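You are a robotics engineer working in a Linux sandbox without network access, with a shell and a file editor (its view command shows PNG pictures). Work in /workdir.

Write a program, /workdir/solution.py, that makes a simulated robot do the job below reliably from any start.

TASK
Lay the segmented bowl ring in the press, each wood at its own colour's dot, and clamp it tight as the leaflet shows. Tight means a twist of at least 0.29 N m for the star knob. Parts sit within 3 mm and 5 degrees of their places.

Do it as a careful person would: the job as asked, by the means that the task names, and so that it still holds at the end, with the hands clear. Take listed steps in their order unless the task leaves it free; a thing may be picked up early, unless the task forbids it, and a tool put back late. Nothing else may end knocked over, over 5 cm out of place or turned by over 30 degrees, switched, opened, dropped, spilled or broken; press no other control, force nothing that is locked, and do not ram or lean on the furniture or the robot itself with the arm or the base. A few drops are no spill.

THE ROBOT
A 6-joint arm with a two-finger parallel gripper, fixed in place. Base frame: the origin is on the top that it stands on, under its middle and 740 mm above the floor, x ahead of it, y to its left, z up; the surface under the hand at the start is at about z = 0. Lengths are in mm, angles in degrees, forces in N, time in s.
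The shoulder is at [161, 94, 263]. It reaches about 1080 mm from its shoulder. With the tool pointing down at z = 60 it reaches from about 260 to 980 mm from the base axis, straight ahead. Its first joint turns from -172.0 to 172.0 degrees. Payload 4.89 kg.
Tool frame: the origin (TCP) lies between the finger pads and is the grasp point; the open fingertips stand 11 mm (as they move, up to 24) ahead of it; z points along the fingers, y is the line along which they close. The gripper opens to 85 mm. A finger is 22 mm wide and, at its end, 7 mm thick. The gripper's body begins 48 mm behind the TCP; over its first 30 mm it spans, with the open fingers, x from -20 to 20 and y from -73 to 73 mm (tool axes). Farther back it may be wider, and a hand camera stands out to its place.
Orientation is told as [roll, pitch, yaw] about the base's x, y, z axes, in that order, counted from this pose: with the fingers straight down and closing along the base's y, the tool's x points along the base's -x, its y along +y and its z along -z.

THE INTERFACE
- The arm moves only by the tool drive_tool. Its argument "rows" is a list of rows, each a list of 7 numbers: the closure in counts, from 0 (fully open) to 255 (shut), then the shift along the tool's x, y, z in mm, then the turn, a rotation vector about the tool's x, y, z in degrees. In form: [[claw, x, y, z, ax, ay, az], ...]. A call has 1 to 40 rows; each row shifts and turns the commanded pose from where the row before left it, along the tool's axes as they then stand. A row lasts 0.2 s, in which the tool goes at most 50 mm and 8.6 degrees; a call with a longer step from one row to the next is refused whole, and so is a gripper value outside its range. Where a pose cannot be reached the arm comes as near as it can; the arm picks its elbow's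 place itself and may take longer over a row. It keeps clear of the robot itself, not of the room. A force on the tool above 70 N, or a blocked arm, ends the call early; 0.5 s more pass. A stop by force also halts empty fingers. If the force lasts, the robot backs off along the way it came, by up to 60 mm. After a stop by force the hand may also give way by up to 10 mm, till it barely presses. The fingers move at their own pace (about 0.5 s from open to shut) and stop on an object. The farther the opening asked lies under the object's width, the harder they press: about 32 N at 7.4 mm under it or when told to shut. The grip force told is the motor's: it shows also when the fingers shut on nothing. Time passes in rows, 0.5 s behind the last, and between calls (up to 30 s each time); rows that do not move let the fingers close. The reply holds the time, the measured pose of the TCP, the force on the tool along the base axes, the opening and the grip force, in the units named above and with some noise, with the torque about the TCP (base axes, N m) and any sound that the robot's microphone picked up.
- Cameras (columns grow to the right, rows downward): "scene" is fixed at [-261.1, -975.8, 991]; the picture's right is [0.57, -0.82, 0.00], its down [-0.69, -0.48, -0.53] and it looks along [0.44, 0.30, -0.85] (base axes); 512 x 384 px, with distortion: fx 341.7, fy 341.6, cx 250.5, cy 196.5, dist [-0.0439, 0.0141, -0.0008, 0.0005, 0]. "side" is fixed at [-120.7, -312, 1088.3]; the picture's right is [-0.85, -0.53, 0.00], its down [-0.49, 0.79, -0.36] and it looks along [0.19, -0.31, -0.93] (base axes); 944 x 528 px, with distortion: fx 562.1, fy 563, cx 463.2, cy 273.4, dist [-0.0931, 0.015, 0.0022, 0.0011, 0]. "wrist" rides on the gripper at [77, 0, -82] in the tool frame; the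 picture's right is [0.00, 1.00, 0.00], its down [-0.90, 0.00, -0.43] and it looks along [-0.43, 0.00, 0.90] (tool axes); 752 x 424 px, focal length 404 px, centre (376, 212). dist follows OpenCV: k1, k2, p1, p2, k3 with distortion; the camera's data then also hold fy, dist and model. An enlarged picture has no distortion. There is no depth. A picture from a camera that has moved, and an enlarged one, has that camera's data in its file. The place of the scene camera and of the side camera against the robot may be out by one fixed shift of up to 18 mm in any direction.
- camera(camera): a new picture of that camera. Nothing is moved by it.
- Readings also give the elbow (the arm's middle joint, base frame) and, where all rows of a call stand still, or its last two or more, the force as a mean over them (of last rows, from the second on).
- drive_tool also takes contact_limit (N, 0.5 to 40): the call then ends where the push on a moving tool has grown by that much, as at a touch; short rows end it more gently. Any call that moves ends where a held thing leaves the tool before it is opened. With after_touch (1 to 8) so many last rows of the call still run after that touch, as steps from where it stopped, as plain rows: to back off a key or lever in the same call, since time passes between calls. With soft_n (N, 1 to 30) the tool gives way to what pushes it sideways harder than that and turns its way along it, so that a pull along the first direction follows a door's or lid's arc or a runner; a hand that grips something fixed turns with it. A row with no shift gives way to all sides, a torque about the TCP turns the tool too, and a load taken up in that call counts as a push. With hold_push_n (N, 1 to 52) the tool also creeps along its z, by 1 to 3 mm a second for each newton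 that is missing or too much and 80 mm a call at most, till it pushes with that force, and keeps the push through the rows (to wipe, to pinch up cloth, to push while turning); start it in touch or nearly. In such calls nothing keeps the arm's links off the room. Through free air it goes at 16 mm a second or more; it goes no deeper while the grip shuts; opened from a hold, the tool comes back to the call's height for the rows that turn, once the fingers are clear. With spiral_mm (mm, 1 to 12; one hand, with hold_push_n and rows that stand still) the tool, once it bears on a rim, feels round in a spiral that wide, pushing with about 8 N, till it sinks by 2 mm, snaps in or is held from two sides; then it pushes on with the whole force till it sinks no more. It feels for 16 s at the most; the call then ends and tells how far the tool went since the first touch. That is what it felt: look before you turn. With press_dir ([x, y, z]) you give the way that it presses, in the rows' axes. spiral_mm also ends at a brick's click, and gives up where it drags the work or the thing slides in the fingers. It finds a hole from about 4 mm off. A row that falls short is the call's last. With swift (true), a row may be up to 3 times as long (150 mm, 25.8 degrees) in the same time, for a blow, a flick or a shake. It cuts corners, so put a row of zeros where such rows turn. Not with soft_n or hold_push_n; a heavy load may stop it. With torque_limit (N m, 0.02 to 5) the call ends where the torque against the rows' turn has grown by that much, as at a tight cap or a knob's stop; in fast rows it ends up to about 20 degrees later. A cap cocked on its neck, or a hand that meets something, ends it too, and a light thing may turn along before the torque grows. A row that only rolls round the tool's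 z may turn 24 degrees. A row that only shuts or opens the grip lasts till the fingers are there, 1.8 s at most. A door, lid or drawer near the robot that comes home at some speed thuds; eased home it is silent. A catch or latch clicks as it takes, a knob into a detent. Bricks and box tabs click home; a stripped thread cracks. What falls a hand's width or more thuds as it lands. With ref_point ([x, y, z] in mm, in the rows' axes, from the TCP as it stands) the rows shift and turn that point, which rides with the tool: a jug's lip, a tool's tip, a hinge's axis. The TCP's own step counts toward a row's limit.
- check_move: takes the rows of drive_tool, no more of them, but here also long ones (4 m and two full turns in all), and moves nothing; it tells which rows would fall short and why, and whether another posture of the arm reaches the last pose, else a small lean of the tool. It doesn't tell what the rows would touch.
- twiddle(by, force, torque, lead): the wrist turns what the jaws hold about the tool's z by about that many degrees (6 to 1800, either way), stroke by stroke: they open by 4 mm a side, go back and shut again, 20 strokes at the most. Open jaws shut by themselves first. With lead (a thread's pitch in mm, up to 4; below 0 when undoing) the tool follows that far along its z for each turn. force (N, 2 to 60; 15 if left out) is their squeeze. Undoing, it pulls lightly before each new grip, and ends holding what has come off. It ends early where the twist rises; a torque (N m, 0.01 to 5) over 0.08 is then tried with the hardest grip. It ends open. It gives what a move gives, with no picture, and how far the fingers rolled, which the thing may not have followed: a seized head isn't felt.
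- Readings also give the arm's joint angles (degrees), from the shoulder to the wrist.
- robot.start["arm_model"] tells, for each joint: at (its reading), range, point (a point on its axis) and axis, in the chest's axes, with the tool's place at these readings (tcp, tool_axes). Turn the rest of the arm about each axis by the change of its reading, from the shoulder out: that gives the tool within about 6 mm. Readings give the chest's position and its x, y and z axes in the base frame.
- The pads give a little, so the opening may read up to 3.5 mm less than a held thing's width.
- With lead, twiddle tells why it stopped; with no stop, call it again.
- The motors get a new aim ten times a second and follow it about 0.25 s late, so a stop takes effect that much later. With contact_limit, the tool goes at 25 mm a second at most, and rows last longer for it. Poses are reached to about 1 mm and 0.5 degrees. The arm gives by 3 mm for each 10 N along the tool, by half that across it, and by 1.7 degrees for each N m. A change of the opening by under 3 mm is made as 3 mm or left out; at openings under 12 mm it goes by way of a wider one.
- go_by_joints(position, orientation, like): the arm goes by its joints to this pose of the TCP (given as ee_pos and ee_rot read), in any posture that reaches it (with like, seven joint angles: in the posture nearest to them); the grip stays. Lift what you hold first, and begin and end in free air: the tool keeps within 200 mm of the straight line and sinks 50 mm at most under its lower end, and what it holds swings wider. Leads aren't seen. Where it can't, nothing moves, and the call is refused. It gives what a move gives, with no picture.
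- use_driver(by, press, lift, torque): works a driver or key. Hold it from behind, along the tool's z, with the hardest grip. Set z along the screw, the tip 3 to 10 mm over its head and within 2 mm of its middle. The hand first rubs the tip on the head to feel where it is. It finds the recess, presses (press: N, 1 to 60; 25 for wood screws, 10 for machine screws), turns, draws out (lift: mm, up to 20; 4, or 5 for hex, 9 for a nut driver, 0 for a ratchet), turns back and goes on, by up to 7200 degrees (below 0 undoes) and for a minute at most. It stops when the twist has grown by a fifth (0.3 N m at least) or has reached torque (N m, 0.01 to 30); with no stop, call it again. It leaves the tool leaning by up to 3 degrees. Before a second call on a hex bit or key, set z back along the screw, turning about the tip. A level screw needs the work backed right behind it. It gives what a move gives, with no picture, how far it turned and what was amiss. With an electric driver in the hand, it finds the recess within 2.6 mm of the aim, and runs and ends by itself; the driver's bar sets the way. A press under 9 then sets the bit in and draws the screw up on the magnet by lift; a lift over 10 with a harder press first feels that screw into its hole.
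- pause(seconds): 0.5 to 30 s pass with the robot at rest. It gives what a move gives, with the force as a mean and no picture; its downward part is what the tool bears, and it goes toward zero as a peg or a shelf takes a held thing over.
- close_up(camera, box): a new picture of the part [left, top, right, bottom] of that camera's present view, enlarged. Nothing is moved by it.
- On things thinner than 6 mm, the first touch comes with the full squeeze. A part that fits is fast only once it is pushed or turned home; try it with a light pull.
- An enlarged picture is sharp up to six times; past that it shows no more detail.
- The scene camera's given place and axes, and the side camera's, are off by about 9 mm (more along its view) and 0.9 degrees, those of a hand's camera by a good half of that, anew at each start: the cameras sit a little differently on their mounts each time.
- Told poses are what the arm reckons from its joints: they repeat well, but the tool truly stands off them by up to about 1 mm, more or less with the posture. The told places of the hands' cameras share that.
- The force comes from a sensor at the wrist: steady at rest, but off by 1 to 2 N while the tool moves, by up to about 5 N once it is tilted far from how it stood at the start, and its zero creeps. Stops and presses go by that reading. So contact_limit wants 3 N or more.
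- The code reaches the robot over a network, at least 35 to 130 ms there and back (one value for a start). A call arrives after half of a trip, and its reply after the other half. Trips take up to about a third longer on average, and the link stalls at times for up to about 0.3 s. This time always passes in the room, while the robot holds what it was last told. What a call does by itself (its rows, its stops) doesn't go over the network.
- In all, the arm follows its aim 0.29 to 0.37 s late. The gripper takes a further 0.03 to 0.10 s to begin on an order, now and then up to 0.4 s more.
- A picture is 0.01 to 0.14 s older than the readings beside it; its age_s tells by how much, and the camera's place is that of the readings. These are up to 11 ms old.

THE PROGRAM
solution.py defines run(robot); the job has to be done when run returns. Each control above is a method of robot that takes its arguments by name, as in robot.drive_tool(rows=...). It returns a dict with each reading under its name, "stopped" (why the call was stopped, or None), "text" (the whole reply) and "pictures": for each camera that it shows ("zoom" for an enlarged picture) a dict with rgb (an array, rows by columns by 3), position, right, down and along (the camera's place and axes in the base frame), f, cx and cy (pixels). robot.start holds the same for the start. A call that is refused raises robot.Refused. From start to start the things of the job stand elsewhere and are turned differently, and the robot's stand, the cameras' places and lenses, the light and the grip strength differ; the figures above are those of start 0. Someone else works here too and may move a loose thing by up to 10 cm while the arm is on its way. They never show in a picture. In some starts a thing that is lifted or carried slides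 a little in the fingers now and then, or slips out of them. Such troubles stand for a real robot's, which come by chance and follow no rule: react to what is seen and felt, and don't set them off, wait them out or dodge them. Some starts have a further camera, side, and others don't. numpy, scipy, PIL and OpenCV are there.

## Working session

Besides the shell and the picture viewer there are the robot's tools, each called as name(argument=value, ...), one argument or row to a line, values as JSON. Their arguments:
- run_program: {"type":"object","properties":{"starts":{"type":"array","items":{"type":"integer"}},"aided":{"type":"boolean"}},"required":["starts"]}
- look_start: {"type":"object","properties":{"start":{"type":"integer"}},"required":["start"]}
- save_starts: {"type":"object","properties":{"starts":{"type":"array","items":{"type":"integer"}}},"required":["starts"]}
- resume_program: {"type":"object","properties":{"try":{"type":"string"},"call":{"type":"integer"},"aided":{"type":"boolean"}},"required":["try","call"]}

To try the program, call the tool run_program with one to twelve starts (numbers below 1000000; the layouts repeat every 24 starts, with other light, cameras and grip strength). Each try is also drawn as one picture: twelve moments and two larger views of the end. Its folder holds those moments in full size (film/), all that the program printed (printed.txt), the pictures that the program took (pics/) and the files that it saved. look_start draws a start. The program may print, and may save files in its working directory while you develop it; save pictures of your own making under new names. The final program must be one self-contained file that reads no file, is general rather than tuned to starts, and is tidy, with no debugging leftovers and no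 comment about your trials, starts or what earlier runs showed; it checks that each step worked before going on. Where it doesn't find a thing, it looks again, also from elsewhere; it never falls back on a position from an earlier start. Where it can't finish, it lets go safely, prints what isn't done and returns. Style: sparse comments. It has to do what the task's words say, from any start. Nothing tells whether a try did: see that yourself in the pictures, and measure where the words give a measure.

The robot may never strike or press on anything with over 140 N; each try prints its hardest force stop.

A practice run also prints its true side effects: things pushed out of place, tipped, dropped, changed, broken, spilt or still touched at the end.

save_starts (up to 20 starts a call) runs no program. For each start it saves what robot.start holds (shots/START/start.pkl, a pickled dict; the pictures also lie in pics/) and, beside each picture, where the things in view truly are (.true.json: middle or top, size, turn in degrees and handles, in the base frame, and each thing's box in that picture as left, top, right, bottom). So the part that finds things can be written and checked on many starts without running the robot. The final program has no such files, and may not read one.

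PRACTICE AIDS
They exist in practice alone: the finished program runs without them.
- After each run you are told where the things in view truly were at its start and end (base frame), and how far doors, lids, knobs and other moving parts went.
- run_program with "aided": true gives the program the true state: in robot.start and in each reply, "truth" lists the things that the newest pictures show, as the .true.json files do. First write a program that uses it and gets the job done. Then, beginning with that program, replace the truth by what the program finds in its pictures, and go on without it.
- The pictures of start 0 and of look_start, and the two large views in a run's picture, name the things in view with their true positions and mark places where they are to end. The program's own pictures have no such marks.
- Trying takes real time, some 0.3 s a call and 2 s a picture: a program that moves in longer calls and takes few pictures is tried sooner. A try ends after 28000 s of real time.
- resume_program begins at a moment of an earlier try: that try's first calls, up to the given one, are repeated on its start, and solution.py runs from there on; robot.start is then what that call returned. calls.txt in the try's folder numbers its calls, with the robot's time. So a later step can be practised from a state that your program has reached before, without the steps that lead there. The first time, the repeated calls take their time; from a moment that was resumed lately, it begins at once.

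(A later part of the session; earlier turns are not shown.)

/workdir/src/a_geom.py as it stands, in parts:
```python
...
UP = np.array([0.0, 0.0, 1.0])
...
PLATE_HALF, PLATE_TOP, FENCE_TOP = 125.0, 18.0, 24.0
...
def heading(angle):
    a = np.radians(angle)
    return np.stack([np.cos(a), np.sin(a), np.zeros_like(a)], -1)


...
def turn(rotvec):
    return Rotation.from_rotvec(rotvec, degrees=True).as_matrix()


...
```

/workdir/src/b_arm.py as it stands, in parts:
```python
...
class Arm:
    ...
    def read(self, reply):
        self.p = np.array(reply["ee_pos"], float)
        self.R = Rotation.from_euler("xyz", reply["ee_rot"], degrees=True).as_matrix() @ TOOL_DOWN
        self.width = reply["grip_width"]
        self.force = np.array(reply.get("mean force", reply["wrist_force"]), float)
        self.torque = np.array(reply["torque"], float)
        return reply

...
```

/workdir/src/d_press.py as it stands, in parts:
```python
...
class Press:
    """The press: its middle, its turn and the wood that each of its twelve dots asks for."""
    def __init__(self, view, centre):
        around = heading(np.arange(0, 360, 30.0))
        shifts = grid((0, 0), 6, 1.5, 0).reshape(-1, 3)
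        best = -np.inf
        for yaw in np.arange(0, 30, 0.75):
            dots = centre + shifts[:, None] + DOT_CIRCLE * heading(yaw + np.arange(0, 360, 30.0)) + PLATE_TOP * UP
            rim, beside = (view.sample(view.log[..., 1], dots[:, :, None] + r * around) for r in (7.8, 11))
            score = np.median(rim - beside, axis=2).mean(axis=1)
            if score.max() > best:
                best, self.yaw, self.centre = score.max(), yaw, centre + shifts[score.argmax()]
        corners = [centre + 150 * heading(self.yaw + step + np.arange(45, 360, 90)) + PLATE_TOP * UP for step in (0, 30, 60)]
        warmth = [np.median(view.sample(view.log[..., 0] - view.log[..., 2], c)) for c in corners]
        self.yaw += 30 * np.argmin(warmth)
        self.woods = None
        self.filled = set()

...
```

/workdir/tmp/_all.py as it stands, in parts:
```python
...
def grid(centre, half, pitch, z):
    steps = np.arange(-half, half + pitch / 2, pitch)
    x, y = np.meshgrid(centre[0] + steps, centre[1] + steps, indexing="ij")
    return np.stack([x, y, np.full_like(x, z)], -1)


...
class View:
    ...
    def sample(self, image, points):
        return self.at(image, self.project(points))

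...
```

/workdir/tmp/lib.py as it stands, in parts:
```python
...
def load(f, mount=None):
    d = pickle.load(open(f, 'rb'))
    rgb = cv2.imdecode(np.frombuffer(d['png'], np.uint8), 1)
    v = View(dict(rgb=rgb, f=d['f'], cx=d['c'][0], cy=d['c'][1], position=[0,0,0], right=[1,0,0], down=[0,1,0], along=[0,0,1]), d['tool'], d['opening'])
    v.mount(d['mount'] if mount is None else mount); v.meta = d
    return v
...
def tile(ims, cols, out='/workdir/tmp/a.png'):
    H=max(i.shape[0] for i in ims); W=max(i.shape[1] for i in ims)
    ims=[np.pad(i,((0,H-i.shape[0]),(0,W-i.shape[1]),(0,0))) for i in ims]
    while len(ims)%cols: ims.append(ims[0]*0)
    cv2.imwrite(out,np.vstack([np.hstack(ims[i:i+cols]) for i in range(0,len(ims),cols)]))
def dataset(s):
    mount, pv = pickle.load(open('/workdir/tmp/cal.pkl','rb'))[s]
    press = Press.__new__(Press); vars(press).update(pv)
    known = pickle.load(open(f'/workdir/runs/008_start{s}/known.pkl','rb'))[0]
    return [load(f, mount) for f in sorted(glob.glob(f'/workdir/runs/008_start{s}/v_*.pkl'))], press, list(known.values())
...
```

```bash
cd /workdir; cat src/dev_rec.py src/dev_try1.py src/dev_try2.py src/dev_try3.py src/dev_gather.py; echo ------; cat tmp/lib.py tmp/t6.py tmp/t11.py; ls runs/008_start24 runs/015_start24; cat runs/015_start24/calls.txt | tail -5
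```

```text
import pickle as _pk, time as _tm
_look = Arm.look
_count = [0]
def _rec_look(self, *a, **k):
    import inspect
    view = _look(self, *a, **k)
    _count[0] += 1
    tag = '_'.join(f.function for f in inspect.stack()[1:3])
    ok, png = cv2.imencode('.png', view.rgb.astype(np.uint8))
    _pk.dump(dict(png=png.tobytes(), f=view.focal[0], c=view.centre, tool=view.tool, opening=view.opening, mount=self.mount, tag=tag,
                  truth=getattr(self.robot, 'truth', None), time=self.reply['time_s'], note=getattr(self,'note',None)), open(f'v_{_count[0]:03d}.pkl', 'wb'))
    return view
Arm.look = _rec_look
class Spy:
    def __init__(self, robot):
        self._r = robot; self.start = robot.start; self.Refused = robot.Refused; self.truth = robot.start.get('truth')
    def __getattr__(self, name):
        def call(**k):
            r = getattr(self._r, name)(**k)
            if r.get('truth') is not None: self.truth = r['truth']
            return r
        return call
def run(robot):
    robot = Spy(robot)
    arm = Arm(robot); kin = arm.kin
    things = [dict(t) for t in robot.start['truth']]
    score, centre = spot_press(View(robot.start['pictures']['scene']))
    def cam_pose(target, distance, roll, lean):
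        facing = bearing(target - kin.root) + 165 - roll
        for _ in range(3):
            R = tool_axes(np.array(facing), np.array(float(lean)))
            p = target - R @ (LENS_AT + distance * LENS_AXES[:, 2])
            facing -= wrap(roll - kin.roll(p, R))
        return p, R
    def go(*stops, **k):
        r = arm.move(*stops, **k)
        if r: print('  STOP', r, arm.p.round(1), arm.force)
        return r
    go((at_height(arm.p, 400), arm.R), cam_pose(centre, 480, -70, 25))
    view = arm.look(); view.hide_fingers()
    score, centre = spot_press(view)
    press = Press(view, centre)
    sight = []
    for roll, lean, dist in ((-150, 0, 310), (-60, 0, 300), (30, 25, 290), (120, 0, 300)):
        go(cam_pose(press.centre + PLATE_TOP * UP, dist, roll, lean))
        view = arm.look(); view.hide_fingers()
        sight.append((view, press.find_dots(view, 20)))
        arm.mount, err = press.calibrate(sight)
    press.read_colours(sight)
    print(arm.mount.round(2), err, press.centre.round(2), press.yaw)
    _pk.dump((things, vars(press), arm.mount, robot.start['arm_model'], robot.start['chest position']), open('known.pkl', 'wb'))
    down = lambda a: tool_axes(np.array(float(a)), np.array(0.0))
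    for wood in ('padauk', 'walnut', 'maple'):
        for k in [k for k in range(12) if press.woods[k] == wood]:
            best = None
            for t in things:
                if not t['name'].startswith(wood) or t.get('done'): continue
                for s in (90, -90):
                    p, R = at_height(t['centre'], 31.7), down(t['yaw'] + s)
                    q, Q = at_height(press.slot(k), 49.7), down(press.bearings()[k] + s)
                    if kin.solve(at_height(p, 110), R)[0] and kin.solve(q, Q)[0]:
                        c = abs(kin.roll(p, R)) + abs(kin.roll(q, Q)) + apart(p, q)
                        if best is None or c < best[0]: best = (c, t, p, R, q, Q)
            if best is None: print('none for', k); continue
            _, t, p, R, q, Q = best; t['done'] = True
            arm.claw = arm.claw_for(42)
            go((at_height(arm.aim[0], 150), arm.aim[1]), (at_height(p, 150), R), (at_height(p, 100), R))
            arm.note = ('hover', wood, k); arm.look()
            go((at_height(p, 55), R)); go((p, R), step=5, contact_limit=6)
            w = arm.grip(0)
            go((at_height(p, 150), R), (at_height(q, 150), Q), (at_height(q, 62), Q))
            arm.note = ('held', wood, k); arm.look()
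            print(wood, k, 'w', w, arm.width, 'hover err', (arm.p - at_height(q, 62)).round(2))
            r = go((q - 2 * UP, Q), step=2, contact_limit=6)
            if arm.p[2] > q[2] + 1.5:
                r = arm.drive([arm.aim] * 3, hold_push_n=12, spiral_mm=2)
                print('  spiral', arm.reply['text'][:300].replace('\n', ' '), arm.p.round(1))
            arm.note = ('in', wood, k); arm.look()
            arm.grip(32)
            go((at_height(arm.aim[0], 90), Q))
            arm.note = ('after', wood, k); arm.look()
    robot.close_up(camera='scene', box=[150, 60, 330, 220])
def run(robot):
    robot = Spy(robot)
    things, pv, mount, am, chest = _pk.load(open('/workdir/runs/009_start24/known.pkl', 'rb'))
    st = robot.drive_tool(rows=[[35,0,0,0,0,0,0]]); st['arm_model'] = am; st['chest position'] = chest; robot.start = st
    arm = Arm(robot); kin = arm.kin; arm.mount = mount
    arm.claw = 35
    def say(tag):
        r = arm.reply
        print(tag, str(r['stopped'])[:50], arm.p.round(1), round(float(kin.roll(arm.p, arm.R)), 1), 'F', r['wrist_force'], 'T', r['torque'], 'w', r['grip_width'], r['gripper_force'])
    p = arm.aim[0]
    def roll_to(a, **k):
        r0 = kin.roll(*arm.aim); n = int(abs(a - r0) / 20) + 1
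        return arm.drive([(p, kin.axes(p, -UP, np.array(x))) for x in np.linspace(r0, a, n + 1)[1:]], **k)
    r0 = float(kin.roll(*arm.aim)); print(r0)
    for stroke in range(2):
        arm.grip(60); roll_to(r0 - 300 if r0 > 0 else r0 + 300); say('back')
        arm.grip(52); say('near'); arm.grip(0); say('shut')
        a = float(kin.roll(*arm.aim))
        for i in range(20):
            a += 15 if r0 > 0 else -15
            roll_to(a); say(i)
            if abs(arm.reply['torque'][2]) > 0.7: break
        else: continue
        break
    arm.grip(60); say('open')
    arm.look(); print([t for t in robot.truth if 'knob' in t['name']])
    arm.move((p + 60 * UP, arm.aim[1]))
import pickle
def run(robot):
    arm = Arm(robot); kin = arm.kin
    sc = View(robot.start['pictures']['scene'])
    p = np.array([130., -850, 400]); out = []
    for facing, opening in ((-35, 85), (55, 85), (55, 24), (55, 45)):
        z = heading(np.array(-65.)); d = unit(p - sc.p); z = unit(z - (z @ d) * d)
        view_dir = unit(p - sc.p); side = np.cross(z, view_dir)
        x = side if facing < 0 else view_dir
        R = np.stack([x, np.cross(z, x), z], -1)
        if abs(kin.roll(p, R)) > 170: R = R @ turn([0, 0, 180])
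        arm.claw = arm.claw_for(opening)
        print(arm.move((p, R)), arm.width)
        c = sc.project(p - 90 * z)
        pic = robot.close_up(camera='scene', box=[int(max(c[0] - 100,0)), int(max(c[1] - 90,0)), int(min(c[0] + 100,512)), int(min(c[1] + 90,384))])['pictures']['zoom']
        out.append((dict(pic), arm.p, arm.R, arm.width))
    pickle.dump(out, open('hand.pkl', 'wb'))
def run(robot):
    robot = Spy(robot)
    arm = Arm(robot); kin = arm.kin
    known = {}
    for t in robot.start['truth']: known[(t['name'], tuple(t['centre']))] = t
    score, centre = max((spot_press(View(robot.start['pictures'][k])) for k in ('scene',)), key=lambda s: s[0])
    def cam_pose(target, distance, roll, lean):
        facing = bearing(target - kin.root) + 165 - roll
        for _ in range(3):
            R = tool_axes(np.array(facing), np.array(float(lean)))
            p = target - R @ (LENS_AT + distance * LENS_AXES[:, 2])
            facing -= wrap(roll - kin.roll(p, R))
        return p, R
    def go(*stops):
        r = arm.move(*stops)
        if r: print('STOP', r, stops[-1][0], arm.reply['text'])
    go((at_height(arm.p, 400), arm.R), cam_pose(centre, 480, -70, 25))
    view = arm.look(); view.hide_fingers()
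    score, centre = spot_press(view); print(score, centre)
    press = Press(view, centre)
    sight = []
    for roll, lean, dist in ((-150, 0, 310), (-60, 0, 300), (30, 25, 290), (120, 0, 300)):
        go(cam_pose(press.centre + PLATE_TOP * UP, dist, roll, lean))
        view = arm.look(); view.hide_fingers()
        sight.append((view, press.find_dots(view, 6)))
    arm.mount, err = press.calibrate(sight)
    print([len(s[1]) for s in sight], arm.mount.round(2), err, press.centre.round(2), press.yaw, press.read_colours(sight), press.woods)
    out = heading(bearing(press.centre - kin.root))
    for r, roll in ((830, 160), (560, 0), (300, 0)):
        T = at_height(kin.root, 0) + r * out
        go((at_height(arm.aim[0], max(arm.aim[0][2], 350)), arm.aim[1]), cam_pose(T, 500, roll, 25.4))
        arm.look()
        for t in robot.truth: known[(t['name'], tuple(t['centre']))] = t
    _pk.dump((known, vars(press), arm.mount, robot.start['arm_model'], robot.start['chest position']), open('known.pkl', 'wb'))
    n = 0
    for (name, c), t in known.items():
        c = np.array(c); r = apart(c, kin.root)
        if 'pencil' in name or 'leaflet' in name: continue
        if 'segment' in name:
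            if name.startswith('maple') and n >= 2: continue
            n += name.startswith('maple')
        z = heading(bearing(c - kin.root)) * (0.6 if r > 900 else -0.45 if r < 330 else 0) - UP
        z = unit(z)
        p = at_height(c, 25) - z * 130
        R = kin.axes(p, z, np.array(165.0 if r > 900 else 0.0))
        if not kin.solve(p, R)[0] or (c - press.centre) @ heading(0 if centre[1] < -350 else 45) > 110: continue
        if not (r > 900 or r < 330): p = at_height(c, 130)
        go((at_height(arm.aim[0], 200) - 60*heading(bearing(arm.aim[0]-kin.root))*(apart(arm.aim[0],kin.root)>850), arm.aim[1]), (at_height(p, 200) - 60*heading(bearing(c-kin.root))*(r>900), R), (p, R))
        arm.note = name
        arm.look()
------
import glob, pickle, sys, time
import numpy as np, cv2
np.set_printoptions(precision=2, suppress=True, linewidth=180)
_src = ''.join(open(f).read() for f in sorted(glob.glob('/workdir/src/[a-z]_*.py')))
open('/workdir/tmp/_all.py','w').write(_src)
exec(compile(_src, '/workdir/tmp/_all.py', 'exec'))
def load(f, mount=None):
    d = pickle.load(open(f, 'rb'))
    rgb = cv2.imdecode(np.frombuffer(d['png'], np.uint8), 1)
    v = View(dict(rgb=rgb, f=d['f'], cx=d['c'][0], cy=d['c'][1], position=[0,0,0], right=[1,0,0], down=[0,1,0], along=[0,0,1]), d['tool'], d['opening'])
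    v.mount(d['mount'] if mount is None else mount); v.meta = d
    return v
def show(view, scale=1):
    im = view.rgb.astype(np.uint8)[..., ::-1].copy()
    return cv2.resize(im, None, fx=scale, fy=scale, interpolation=cv2.INTER_CUBIC) if scale != 1 else im
def poly(im, px, col=(0,255,0), scale=1, closed=True):
    cv2.polylines(im, [np.round(((np.asarray(px)+0.5)*scale-0.5)*16).astype(np.int32)], closed, col, 1, cv2.LINE_AA, 4)
def tile(ims, cols, out='/workdir/tmp/a.png'):
    H=max(i.shape[0] for i in ims); W=max(i.shape[1] for i in ims)
    ims=[np.pad(i,((0,H-i.shape[0]),(0,W-i.shape[1]),(0,0))) for i in ims]
    while len(ims)%cols: ims.append(ims[0]*0)
    cv2.imwrite(out,np.vstack([np.hstack(ims[i:i+cols]) for i in range(0,len(ims),cols)]))
def dataset(s):
    mount, pv = pickle.load(open('/workdir/tmp/cal.pkl','rb'))[s]
    press = Press.__new__(Press); vars(press).update(pv)
    known = pickle.load(open(f'/workdir/runs/008_start{s}/known.pkl','rb'))[0]
    return [load(f, mount) for f in sorted(glob.glob(f'/workdir/runs/008_start{s}/v_*.pkl'))], press, list(known.values())
def overlay(v, part, scale=3, half=190, gamma=0.6, centre=None):
    im=(255*(show(v,scale)/255)**gamma).astype(np.uint8); sh=part.shape
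    rays=(v.p-part.p)@part.R-sh.points; f=(np.einsum('ni,nfi->nf',rays,sh.faces)>0).sum(1)
    for q,k in zip(v.project(part.outline()),f):
        if k: cv2.circle(im,tuple(np.round((q+0.5)*scale-0.5).astype(int).tolist()),1,(0,255,0) if k==1 else (255,128,0),-1)
    c=((v.project(part.p) if centre is None else np.array(centre))*scale).astype(int); im=np.pad(im,((half,half),(half,half),(0,0)))
    c=np.clip(c,0,[im.shape[1]-2*half,im.shape[0]-2*half])
    return im[c[1]:c[1]+2*half,c[0]:c[0]+2*half]
from lib import *
import warnings
KIND={'map':'maple','wal':'walnut','pad':'padauk','pre':'disc','ste':'collar','sta':'knob'}
def table_of(view,press):
    pts=np.concatenate([press.centre+r*heading(np.arange(0,360,3.)) for r in (185,200,215)])
    L=view.sample(view.log,pts[view.sees(pts)]); g=np.median(L[:,1])
    return np.median(L-L[:,1:2],axis=0)+g
if __name__=='__main__':
  for s in map(int,sys.argv[1:]):
    views,press,things=dataset(s); tab=table_of(views[0],press)
    for i,v in enumerate(views):
        if i in (1,2,3,4): continue
        v.hide_fingers(); v.tint(tab); t=time.time(); res=[]
        v.hide(press.centre+np.array([[x,y,z] for x in(-125,125) for y in (-125,125) for z in (0,24)])@turn(UP*(press.yaw+(30 if s in(33,44) else 0))).T)
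        mid=at_height(v.p+v.R[:,2]*v.p[2]/-v.R[2,2],0); half=min(v.p[2]*1.2,550)
        for wood,seed in segment_seeds(v,mid,half):
            p=fit_segment(v,wood,seed,np.eye(3))
            tr=min(things,key=lambda t:apart(t['centre'],p.p)); d=apart(tr['centre'],p.p)
            if d<15 and KIND.get(tr['name'][:3])==wood: res.append(f"{wood[0]}{p.score:.2f}:{d:.1f}/{wrap(bearing(p.R[:,0])-tr['yaw']):.0f}")
            else: res.append(f"X{wood[0]}{p.score:.2f}")
        print(s,i,f'{time.time()-t:.1f}s',' '.join(res))
from t6 import *
ims=[]
for s in (24,28,33,41,44):
    views,press,things=dataset(s); tab=table_of(views[0],press)
    p2=Press(views[0],press.centre); press.yaw+=30*round((p2.yaw-press.yaw)/30); press.filled=set()
    vs=views[:8]
    for v in vs: v.hide_fingers(); v.tint(tab)
    t=time.time(); L=Leaflet(vs[:5],press); L2=Leaflet(vs,press)
    tr=[t for t in things if 'press leaflet' in t['name']]
    print(s,round(press.yaw,1),[(round(l.score,2),(l.p+96.5*l.R[:,0])[:2].round(),round(bearing(l.R[:,0]),1)) for l in (L,L2)],[(t['centre'],t['yaw']) for t in tr],round(time.time()-t,1))
    room=Room(None); room.press=press; room.leaflet=L2; t=time.time()
    for i in (0,5,6,7):
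        v=views[i]; room.mask(v); mid=at_height(v.p+v.R[:,2]*v.p[2]/-v.R[2,2],0)
        res=[]
        for p in find_parts(v,SHAPES,mid,520):
            tr=min(things,key=lambda t:apart(t['centre'],p.p)); d=apart(tr['centre'],p.p); room.parts.append(p)
            res.append(f"{p.kind[0]}{p.score:.2f}{'' if p.upright() else 'T'}" if d<5 and KIND.get(tr['name'][:3])==p.kind else f"X{p.kind}{p.score:.2f}@{d:.0f}")
        print('  ',' '.join(res))
    room.map_clutter([views[i] for i in (0,5,6,7)]); print(round(time.time()-t,1))
    im=np.clip(room.clutter[2]*4+20,0,200).astype(np.uint8); im=cv2.cvtColor(im,cv2.COLOR_GRAY2BGR)
    for t in things: cv2.circle(im,tuple(((np.array(t['centre'][:2])-room.clutter[0])/5).astype(int)[::-1].tolist()),int(max(t['size'][:2])/10) if 'leaf' not in t['name'] else 2,(0,0,255))
    ims.append(im)
tile(ims,5)
runs/008_start24:
calls.txt
film
film.png
known.pkl
pics
printed.txt
solution.py
v_001.pkl
v_002.pkl
v_003.pkl
v_004.pkl
v_005.pkl
v_006.pkl
v_007.pkl
v_008.pkl
v_009.pkl
v_010.pkl
v_011.pkl
v_012.pkl
v_013.pkl
v_014.pkl
v_015.pkl
v_016.pkl
v_017.pkl
v_018.pkl

runs/015_start24:
calls.txt
film
film.png
hand.pkl
pics
printed.txt
solution.py
5 13.8 s close_up
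6 15.1 s drive_tool
7 15.2 s close_up
8 16.3 s drive_tool
9 16.4 s close_up
```

View /workdir/start0/pics/000_scene.png

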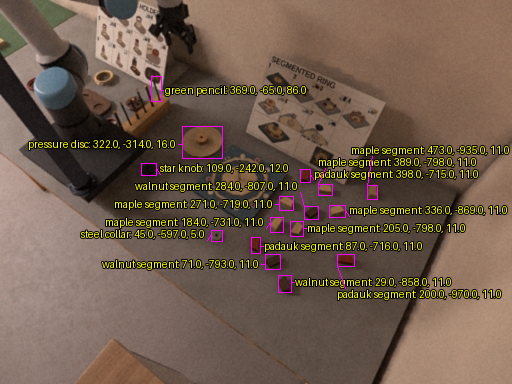

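View /workdir/start0/pics/000_side.png

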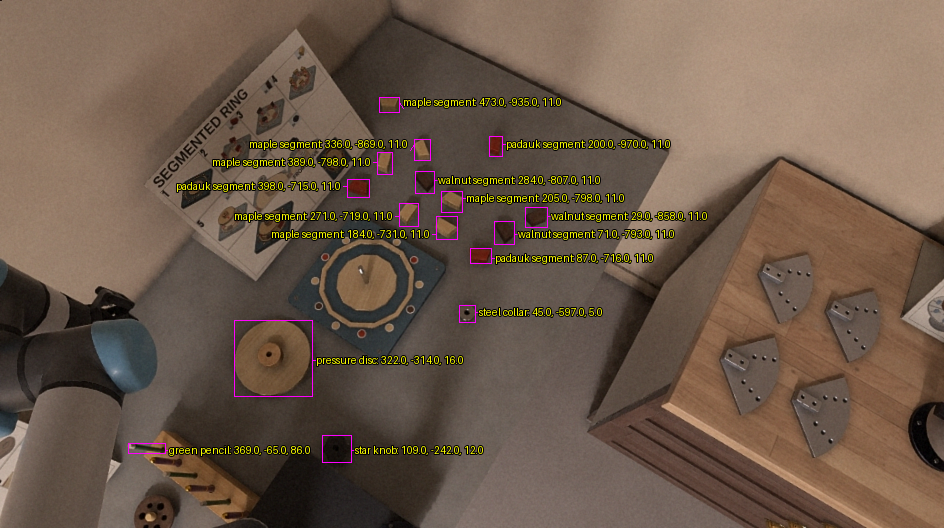

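```bash
cd /workdir/tmp; cat > t12.py <<'E'
from t6 import *
ims=[]
for s in (24,28,33,41,44):
    views,press,things=dataset(s)
    v=views[0]
    top=v.sample(v.rgb,grid(press.centre,190,1.2,18))
    ims.append((255*(top/255)**0.6).astype(np.uint8)[...,::-1].copy())
tile(ims,3)
E
python t12.py
```

```text
(no output)
```

View /workdir/tmp/a.png

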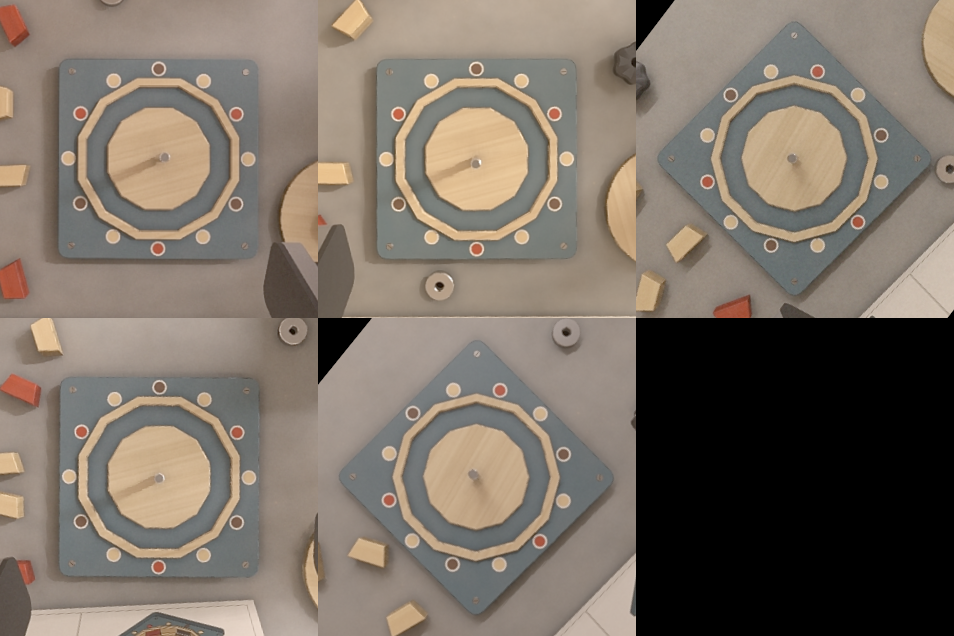

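```bash
cd /workdir; python - <<'E'
import re
s=open('src/d_press.py').read()
s=s.replace("""        corners = [centre + 150 * heading(self.yaw + step + np.arange(45, 360, 90)) + PLATE_TOP * UP for step in (0, 30, 60)]
""","""        beside_screws = np.r_[40:360:90, 50:360:90]
        corners = [self.centre + 146 * heading(self.yaw + step + beside_screws) + PLATE_TOP * UP for step in (0, 30, 60)]
""")
open('src/d_press.py','w').write(s)
E
cd tmp; cat > t13.py <<'E'
from t6 import *
for s in (24,28,33,41,44):
    views,press,things=dataset(s)
    p2=Press(views[0],press.centre); print(s,p2.yaw)
    yaw=press.yaw+30*round((p2.yaw-press.yaw)/30)
    out=[]
    for v in views[1:5]:
      for side in range(4):
        R=turn(UP*(yaw+90*side)); r=np.arange(114,130,0.2)
        pts=press.centre+np.array([[[x,y,18] for x in r] for y in (-80,-70,70,80)])@R.T
        if (v.p-press.centre)@R[:,0]>100: continue
        w=v.sample(v.log[...,0]-v.log[...,2],pts).mean(0); out.append(r[np.argmax(np.diff(w))]+.1)
    print(np.round(out,1))
E
python t13.py; python t11.py
```

```text
24 0.0
[118.5 119.1 120.3 118.9 120.3 119.7 119.5 120.1 119.7 120.1 119.9 118.9 119.9]
28 0.0
[118.9 118.9 120.1 118.5 120.1 119.7 119.3 119.9 119.7 119.9 119.5 118.1 120.3]
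33 45.0
[118.9 118.1 120.1 118.5 119.9 119.1 120.1 119.9 119.7 118.7 119.7 119.3 119.3]
41 0.0
[119.1 118.9 120.1 118.5 120.3 119.3 119.9 119.7 119.3 119.9 119.5 118.3 119.7]
44 45.0
[119.5 117.9 120.1 118.5 119.7 119.1 120.1 119.3 119.5 119.9 119.1 118.5 119.9]
24 -0.3 [(0.31, array([ 156., -777.]), np.float64(-89.9)), (0.54, array([ 551., -633.]), np.float64(-1.4))] [([548.0, -633.0, 133.0], -91.0)] 0.8
   d0.67 k0.77 c0.67 p0.72 p0.73 p0.74 w0.70 w0.62 m0.63 m0.66 m0.65 m0.67
   p0.72 p0.76 w0.69 w0.61 m0.68 m0.67 m0.73 m0.72 m0.67 m0.71
   d0.68 c0.69 p0.74 m0.66 m0.68
   d0.75 k0.72
19.7
28 0.1 [(0.35, array([ 592., -394.]), np.float64(1.0)), (0.58, array([ 594., -538.]), np.float64(-0.1))] [([591.0, -540.0, 133.0], -90.0)] 0.8
   k0.73 c0.76 p0.76 p0.75 w0.67 w0.63 m0.66 m0.57 m0.66 m0.66 m0.65
   c0.77 p0.74 p0.77 w0.70 w0.67 w0.72 m0.64 m0.65 m0.70 m0.70 m0.71 m0.61
   d0.68 k0.73 c0.75 p0.70 m0.67
   d0.73 k0.70 Xmaple0.48@230 Xmaple0.51@17
26.5
33 45.0 [(0.37, array([733., 105.]), np.float64(45.6)), (0.57, array([835.,   3.]), np.float64(44.7))] [([835.0, 0.0, 133.0], -45.0)] 1.0
   k0.70 c0.72 p0.76 p0.73 p0.77 w0.70 m0.64 m0.66 m0.66 m0.65 m0.64 m0.71
   p0.77 p0.77 w0.74 w0.67 m0.69 m0.69 m0.69 m0.69 m0.72 m0.62
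   d0.69 c0.70 p0.74 m0.67 m0.69
   d0.72
22.8
41 -0.3 [(0.47, array([ 561., -525.]), np.float64(2.8)), (0.6, array([ 561., -526.]), np.float64(2.4))] [([558.0, -528.0, 133.0], -87.0)] 0.8
   k0.77 c0.76 p0.75 p0.77 w0.62 w0.64 w0.67 m0.64 m0.66 m0.68 m0.66 m0.69
   p0.75 p0.74 m0.69 m0.69 m0.72 m0.71 m0.70
   p0.75 p0.74 m0.66 m0.66 m0.68 m0.70 m0.69
   d0.73 k0.67 c0.80
21.5
44 44.7 [(0.43, array([891., -38.]), np.float64(45.6)), (0.55, array([894., -42.]), np.float64(45.5))] [([890.0, -41.0, 133.0], -44.0)] 0.8
   d0.68 c0.69 Xpadauk0.76@7 p0.77 Xwalnut0.65@6 w0.66 m0.63 m0.67 Xmaple0.64@5 m0.67 m0.65 Xmaple0.65@5
   p0.76 p0.74 w0.68 w0.67 m0.67 m0.72 m0.69 m0.75 m0.69 m0.71
   k0.73 c0.54 p0.74 m0.66
   d0.76 c0.55
25.6
```

```bash
cd /workdir; awk '/^def run/,0' runs/012_start24/solution.py | head -70; cut -c1-260 runs/012_start24/printed.txt | head -50; echo; cut -c1-200 runs/013_start24/printed.txt | head -40
```

```text
def run(robot):
    robot = Spy(robot)
    things, pv, mount, am, chest = _pk.load(open('/workdir/runs/009_start24/known.pkl', 'rb'))
    st = robot.pause(seconds=0.5); st['arm_model'] = am; st['chest position'] = chest; robot.start = st
    arm = Arm(robot); kin = arm.kin; arm.mount = mount
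    press = Press.__new__(Press); vars(press).update(pv)
    def go(*stops, **k):
        r = arm.move(*stops, **k)
        if r: print('  STOP', r[:40], arm.p.round(1), arm.force)
        return r
    down = lambda a: tool_axes(np.array(float(a)), np.array(0.0))
    p = np.array([109., -242, 33]); z = unit(-UP - np.tan(np.radians(20)) * heading(bearing(p - kin.root)))
    R = tool_axes(bearing(z), np.array(20.0))
    arm.claw = arm.claw_for(70)
    go((at_height(arm.aim[0], 170), arm.aim[1]), (p - 150 * z, R), (p - 80 * z, R))
    arm.note = 'tilt hover'; arm.look()
    go((p - 30 * z, R)); go((p, R), step=5, contact_limit=6)
    print('tilt w', arm.grip(0)); arm.note = 'tilt held'; arm.look()
    q = np.array([120., -370, 33])
    go((p + 30 * UP, R), (q + 30 * UP, R)); go((q - 2 * UP, R), step=4, contact_limit=5)
    arm.grip(66); go((q + 70 * UP, R)); arm.look()
    for name, z, opening, base, at in (('steel collar', 26, 54, 72, (92, -538)), ('star knob', 28, 72, 94, None)):
        t = [t for t in robot.truth if t['name'] == name][0]; print(t)
        p = at_height(t['centre'], z); R = kin.axes(p, -UP, np.array(0.0))
        if 'knob' in name: R = down(t['yaw'] + 60 * round((bearing(R[:, 0]) - t['yaw']) / 60))
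        q = at_height(press.centre, z + base); Q = kin.axes(q, -UP, np.array(0.0))
        arm.claw = arm.claw_for(opening)
        go((at_height(arm.aim[0], 170), arm.aim[1]), (at_height(p, 170), R), (at_height(p, 100), R))
        arm.note = ('hover', name); arm.look()
        go((at_height(p, 60), R)); go((p, R), step=5, contact_limit=6)
        w = arm.grip(0)
        go((at_height(p, 170), R), (at_height(q, 170), Q), (at_height(q, z + 108), Q))
        arm.note = ('held', name); arm.look()
        print(name, 'w', w, arm.width, arm.force, arm.p - q)
        r = go((q - 2 * UP, Q), step=3, contact_limit=6)
        arm.note = ('in', name); arm.look()
        print([t for t in robot.truth if t['name'] == name])
        if 'knob' in name:
            for i in range(8):
                rep = arm.read(robot.twiddle(by=1800, force=15, torque=0.4, lead=1.5), resync=True)
                print({k: v for k, v in rep.items() if k not in ('text', 'truth', 'pictures', 'elbow', 'chest axes', 'chest position')})
                arm.note = ('twiddled', i); arm.look()
                print([t for t in robot.truth if t['name'] == name])
                if rep['stopped']: break
        else:
            arm.grip(w + 12)
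        go((at_height(arm.aim[0], 180), arm.aim[1]))
        arm.note = ('after', name); arm.look()
        if 'collar' in name:
            go((np.array([120., -370, 180]), arm.aim[1])); arm.look()
    robot.close_up(camera='scene', box=[170, 80, 320, 200])
tilt w 49.9
  STOP stopped in row 9: the force on the tool  [ 119.1 -370.1   33.7] [-0.2  0.1  1. ]
{'name': 'steel collar', 'centre': [92.0, -538.0, 5.0], 'size': [34.0, 34.0, 10.0], 'yaw': 68.0, 'tilt': 0, 'foot_top_z': [0.0, 10.0]}
  STOP stopped in row 7: the force on the tool  [  90.9 -538.    28.9] [-1.  -0.1  0.5]
steel collar w 33.3 33.3 [0.5 0.2 0.4] [ 0.97342753  0.38984045 36.4       ]
  STOP stopped in row 13: the force on the tool [ 250.7 -539.7  101. ] [0.2 0.1 1. ]
[{'name': 'steel collar', 'centre': [251.0, -540.0, 77.0], 'size': [34.0, 34.0, 10.0], 'yaw': 84.0, 'tilt': 0, 'foot_top_z': [72.0, 82.0]}]
{'name': 'star knob', 'centre': [119.0, -370.0, 12.0], 'size': [50.0, 50.0, 24.0], 'yaw': -113.0, 'tilt': 0, 'foot_top_z': [0.0, 24.0]}
star knob w 49.9 49.9 [0.3 0.4 0.2] [ 0.37342753 -1.11015955 14.1       ]
[{'name': 'star knob', 'centre': [250.0, -540.0, 104.0], 'size': [50.0, 50.0, 24.0], 'yaw': -85.0, 'tilt': 1, 'foot_top_z': [92.0, 116.0]}]
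{'stopped': None, 'time_s': 362.6, 'ee_pos': [250.4, -539.7, 114.9], 'ee_rot': [0.6, -0.6, 126.0], 'wrist_force': [0.0, 0.3, 1.0], 'mean force': [-0.06, 0.31, 0.33], 'torque': [-0.05, 0.0, 0.0], 'grip_width': 73.6, 'gripper_force': 0.1, 'joint angles': [-83.8,
[{'name': 'star knob', 'centre': [250.0, -540.0, 99.0], 'size': [50.0, 50.0, 24.0], 'yaw': -54.0, 'tilt': 0, 'foot_top_z': [87.0, 111.0]}]
{'stopped': None, 'time_s': 429.1, 'ee_pos': [250.1, -539.1, 111.2], 'ee_rot': [0.3, -0.5, 125.8], 'wrist_force': [0.2, 0.4, 0.6], 'mean force': [-0.09, 0.2, 0.46], 'torque': [-0.07, 0.02, -0.01], 'grip_width': 73.6, 'gripper_force': 0.1, 'joint angles': [-83.
[{'name': 'star knob', 'centre': [250.0, -540.0, 95.0], 'size': [50.0, 50.0, 24.0], 'yaw': 125.0, 'tilt': 0, 'foot_top_z': [83.0, 107.0]}]
{'stopped': 'the force on the tool passed its limit at 70 N (the readings are from after the stop); the commanded pose is now the measured one', 'time_s': 430.1, 'ee_pos': [250.1, -539.2, 111.6], 'ee_rot': [0.4, -0.5, 125.8], 'wrist_force': [0.2, -0.2, 1.1], '
[{'name': 'star knob', 'centre': [250.0, -540.0, 95.0], 'size': [50.0, 50.0, 24.0], 'yaw': 125.0, 'tilt': 0, 'foot_top_z': [83.0, 107.0]}]
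  STOP stopped in row 2: the force on the tool  [ 249.  -537.7  120.5] [-0.6 -0.5 -4.2]

150.2946010566023
back None [ 250.  -539.5  111.5] -149.5 F [-0.1, 0.4, 0.5] T [-0.07, -0.02, 0.01] w 59.5 0.1
near None [ 250.  -539.5  111.5] -149.5 F [-0.1, 0.3, 0.3] T [-0.06, -0.02, 0.01] w 51.5 0.0
shut None [ 250.3 -539.6  111.7] -149.5 F [-0.1, 0.2, 0.3] T [-0.06, 0.0, 0.01] w 49.9 39.8
0 None [ 250.3 -539.6  111.7] -134.6 F [-0.5, 0.6, 0.6] T [-0.12, -0.06, 0.06] w 49.9 39.0
1 None [ 250.3 -539.6  111.6] -119.9 F [0.1, 0.3, 0.5] T [-0.06, 0.04, 0.04] w 49.9 39.4
2 None [ 250.3 -539.6  111.6] -104.7 F [-0.2, 0.2, 0.5] T [-0.07, -0.02, 0.05] w 49.9 40.0
3 None [ 250.3 -539.6  111.5] -89.7 F [-0.1, 0.7, 0.6] T [-0.12, -0.02, 0.04] w 49.9 40.1
4 None [ 250.3 -539.6  111.4] -74.7 F [1.8, -3.0, 0.7] T [0.01, -0.02, 0.05] w 49.9 39.8
5 None [ 250.3 -539.6  111.4] -59.5 F [2.0, -2.4, -0.1] T [-0.02, 0.03, 0.05] w 49.9 39.4
6 None [ 250.3 -539.6  111.3] -44.6 F [2.1, -2.4, 0.4] T [-0.04, 0.02, 0.04] w 49.9 39.4
7 None [ 250.3 -539.6  111.2] -29.6 F [0.8, -2.9, 0.4] T [0.12, -0.3, 0.05] w 49.9 40.1
8 None [ 250.2 -539.6  111.2] -14.8 F [2.0, -2.7, 0.6] T [0.02, -0.07, 0.06] w 49.9 39.5
9 None [ 250.3 -539.5  111.1] 0.3 F [2.1, -2.8, 0.5] T [-0.02, -0.28, 0.04] w 49.9 39.6
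10 None [ 250.3 -539.5  111.1] 15.3 F [1.9, -2.8, 0.5] T [-0.05, 0.32, 0.04] w 49.9 39.8
11 None [ 250.3 -539.5  111. ] 30.6 F [2.0, -3.1, 0.5] T [0.05, -0.08, 0.05] w 49.9 39.6
12 None [ 250.3 -539.5  110.9] 45.5 F [2.5, -2.3, 0.3] T [-0.18, 0.17, 0.05] w 49.9 39.8
13 None [ 250.4 -539.5  110.9] 60.3 F [2.5, -2.5, 0.6] T [-0.05, 0.03, 0.05] w 49.9 40.2
14 None [ 250.3 -539.6  110.8] 75.3 F [4.3, -5.9, 0.2] T [-0.14, 0.13, 0.05] w 49.9 39.9
15 None [ 250.3 -539.6  110.8] 90.3 F [4.3, -6.3, 0.4] T [-0.02, 0.04, 0.06] w 49.9 39.6
16 None [ 250.4 -539.8  110.5] 105.2 F [4.1, -6.0, 0.6] T [-0.26, -0.08, 0.1] w 49.9 39.6
17 None [ 250.4 -539.8  110.4] 120.4 F [4.0, -5.6, 0.3] T [-0.25, -0.15, 0.15] w 49.9 39.2
18 None [ 250.4 -539.8  110.4] 135.1 F [4.6, -5.9, 0.9] T [-0.08, -0.27, 0.22] w 49.9 39.3
19 None [ 250.4 -539.7  110.3] 149.9 F [2.7, -8.9, -1.3] T [-0.18, -0.28, 0.24] w 49.9 39.4
back None [ 249.  -537.8  112.2] -149.6 F [0.0, 0.3, 0.5] T [-0.07, 0.0, 0.01] w 59.5 0.0
near None [ 249.9 -538.2  113.1] -149.6 F [2.2, -0.8, -0.3] T [-0.06, -0.04, 0.01] w 51.8 1.5
shut None [ 250.5 -538.7  113.6] -149.7 F [7.3, -4.2, 0.3] T [-0.19, 0.04, 0.05] w 49.9 40.1
0 None [ 250.9 -538.8  113.5] -135.6 F [5.7, -1.1, 3.7] T [-0.16, -0.15, 0.67] w 49.9 39.4
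1 None [ 250.  -539.8  113.1] -120.2 F [2.7, -1.2, 6.3] T [0.05, -0.17, 0.42] w 48.3 34.9
2 None [ 250.1 -539.7  113. ] -106.1 F [4.4, -2.4, 3.6] T [-0.2, 0.03, 1.1] w 48.3 34.8
open None [ 250.2 -539.7  112.9] -106.0 F [0.1, 0.4, 0.5] T [-0.07, 0.02, 0.0] w 59.5 0.1
[{'name': 'star knob', 'centre': [250.0, -540.0, 94.0], 'size': [50.0, 50.0, 24.0], 'yaw': 158.0, 'tilt': 0, 'foot_top_z': [82.0, 106.0]}]
```

```bash
cd /workdir; python - <<'E'
import pickle
L=pickle.load(open('tmp/layouts.pkl','rb'))
print(type(L)); 
k=list(L)[0] if isinstance(L,dict) else 0
print(L[k])
st=pickle.load(open('shots/0/start.pkl','rb')); print(st.keys()); print(st['arm_model'])
E
```

```text
<class 'dict'>
(array([ 271., -557.,    0.]), [{'name': 'maple segment', 'centre': [205.0, -798.0, 11.0], 'size': [24.0, 45.0, 22.0], 'yaw': 91.0, 'tilt': 0, 'foot_top_z': [0.0, 22.0], 'box': [290, 221, 303, 236]}, {'name': 'walnut segment', 'centre': [71.0, -793.0, 11.0], 'size': [24.0, 45.0, 22.0], 'yaw': 58.0, 'tilt': 0, 'foot_top_z': [0.0, 22.0], 'box': [265, 254, 280, 269]}, {'name': 'maple segment', 'centre': [336.0, -869.0, 11.0], 'size': [24.0, 45.0, 22.0], 'yaw': -129.0, 'tilt': 0, 'foot_top_z': [0.0, 22.0], 'box': [329, 205, 345, 217]}, {'name': 'padauk segment', 'centre': [398.0, -715.0, 11.0], 'size': [24.0, 45.0, 22.0], 'yaw': 105.0, 'tilt': 0, 'foot_top_z': [0.0, 22.0], 'box': [300, 169, 310, 182]}, {'name': 'maple segment', 'centre': [271.0, -719.0, 11.0], 'size': [24.0, 45.0, 22.0], 'yaw': -178.0, 'tilt': 0, 'foot_top_z': [0.0, 22.0], 'box': [279, 196, 293, 210]}, {'name': 'walnut segment', 'centre': [284.0, -807.0, 11.0], 'size': [24.0, 45.0, 22.0], 'yaw': 71.0, 'tilt': 0, 'foot_top_z': [0.0, 22.0], 'box': [304, 206, 318, 219]}, {'name': 'maple segment', 'centre': [389.0, -798.0, 11.0],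 'size': [24.0, 45.0, 22.0], 'yaw': -158.0, 'tilt': 0, 'foot_top_z': [0.0, 22.0], 'box': [318, 184, 332, 195]}, {'name': 'padauk segment', 'centre': [87.0, -716.0, 11.0], 'size': [24.0, 45.0, 22.0], 'yaw': -65.0, 'tilt': 0, 'foot_top_z': [0.0, 22.0], 'box': [251, 237, 260, 253]}, {'name': 'maple segment', 'centre': [184.0, -731.0, 11.0], 'size': [24.0, 45.0, 22.0], 'yaw': -90.0, 'tilt': 0, 'foot_top_z': [0.0, 22.0], 'box': [270, 217, 283, 232]}, {'name': 'walnut segment', 'centre': [29.0, -858.0, 11.0], 'size': [24.0, 45.0, 22.0], 'yaw': -34.0, 'tilt': 0, 'foot_top_z': [0.0, 22.0], 'box': [278, 275, 291, 292]}, {'name': 'maple segment', 'centre': [473.0, -935.0, 11.0], 'size': [24.0, 45.0, 22.0], 'yaw': -59.0, 'tilt': 0, 'foot_top_z': [0.0, 22.0], 'box': [367, 185, 377, 199]}, {'name': 'padauk segment', 'centre': [200.0, -970.0, 11.0], 'size': [24.0, 45.0, 22.0], 'yaw': -156.0, 'tilt': 0, 'foot_top_z': [0.0, 22.0], 'box': [337, 254, 354, 266]}, {'name': 'pressure disc', 'centre': [322.0, -314.0, 16.0], 'size': [152.0, 152.0, 32.0], 'yaw': 84.0, 'tilt': 0, 'foot_top_z': [0.0, 32.0], 'box': [182, 126, 222, 158]}, {'name': 'steel collar', 'centre': [45.0, -597.0, 5.0], 'size': [34.0, 34.0, 10.0], 'yaw': 79.0, 'tilt': 0, 'foot_top_z': [0.0, 10.0], 'box': [211, 230, 222, 241]}, {'name': 'star knob', 'centre': [109.0, -242.0, 12.0], 'size': [50.0, 50.0, 24.0], 'yaw': -113.0, 'tilt': 0, 'foot_top_z': [0.0, 24.0], 'box': [141, 163, 156, 175]}, {'name': 'green pencil', 'centre': [369.0, -65.0, 86.0], 'size': [8.0, 8.0, 160.0], 'yaw': 90.0, 'tilt': 1, 'foot_top_z': [6.0, 166.0], 'box': [151, 76, 161, 101]}])
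dict_keys(['stopped', 'text', 'time_s', 'ee_pos', 'ee_rot', 'wrist_force', 'torque', 'grip_width', 'gripper_force', 'joint angles', 'elbow', 'chest position', 'chest axes', 'pictures', 'arm_model'])
{'at': [-46.96, -12.03, 0.0, 121.57, 109.58, 90.09, -46.97], 'range': [[-170.0, 170.0], [-95.0, 112.0], [0.0, 0.0], [2.0, 164.0], [-66.0, 273.0], [-170.0, 170.0], [-175.0, 175.0]], 'point': [[60.0, 0.0, 0.0], [160.9, 94.2, 0.0], [160.9, 94.2, 0.0], [4.7, 69.5, 415.7], [256.8, -200.5, 284.6], [349.6, -113.8, 284.6], [417.8, -187.0, 184.6]], 'axis': [[0.0, 0.0, 1.0], [0.7309, 0.6825, 0.0], [0.0, 0.0, 0.0], [0.7309, 0.6825, 0.0], [-0.7309, -0.6825, 0.0], [-0.6825, 0.7309, -0.0006], [-0.0007, -0.0015, -1.0]], 'slides': [False, False, False, False, False, False, False], 'tcp': [417.7, -187.2, 42.6], 'tool_axes': [[-1.0, -0.0002, 0.0007], [-0.0002, 1.0, -0.0015], [-0.0007, -0.0015, -1.0]]}
```

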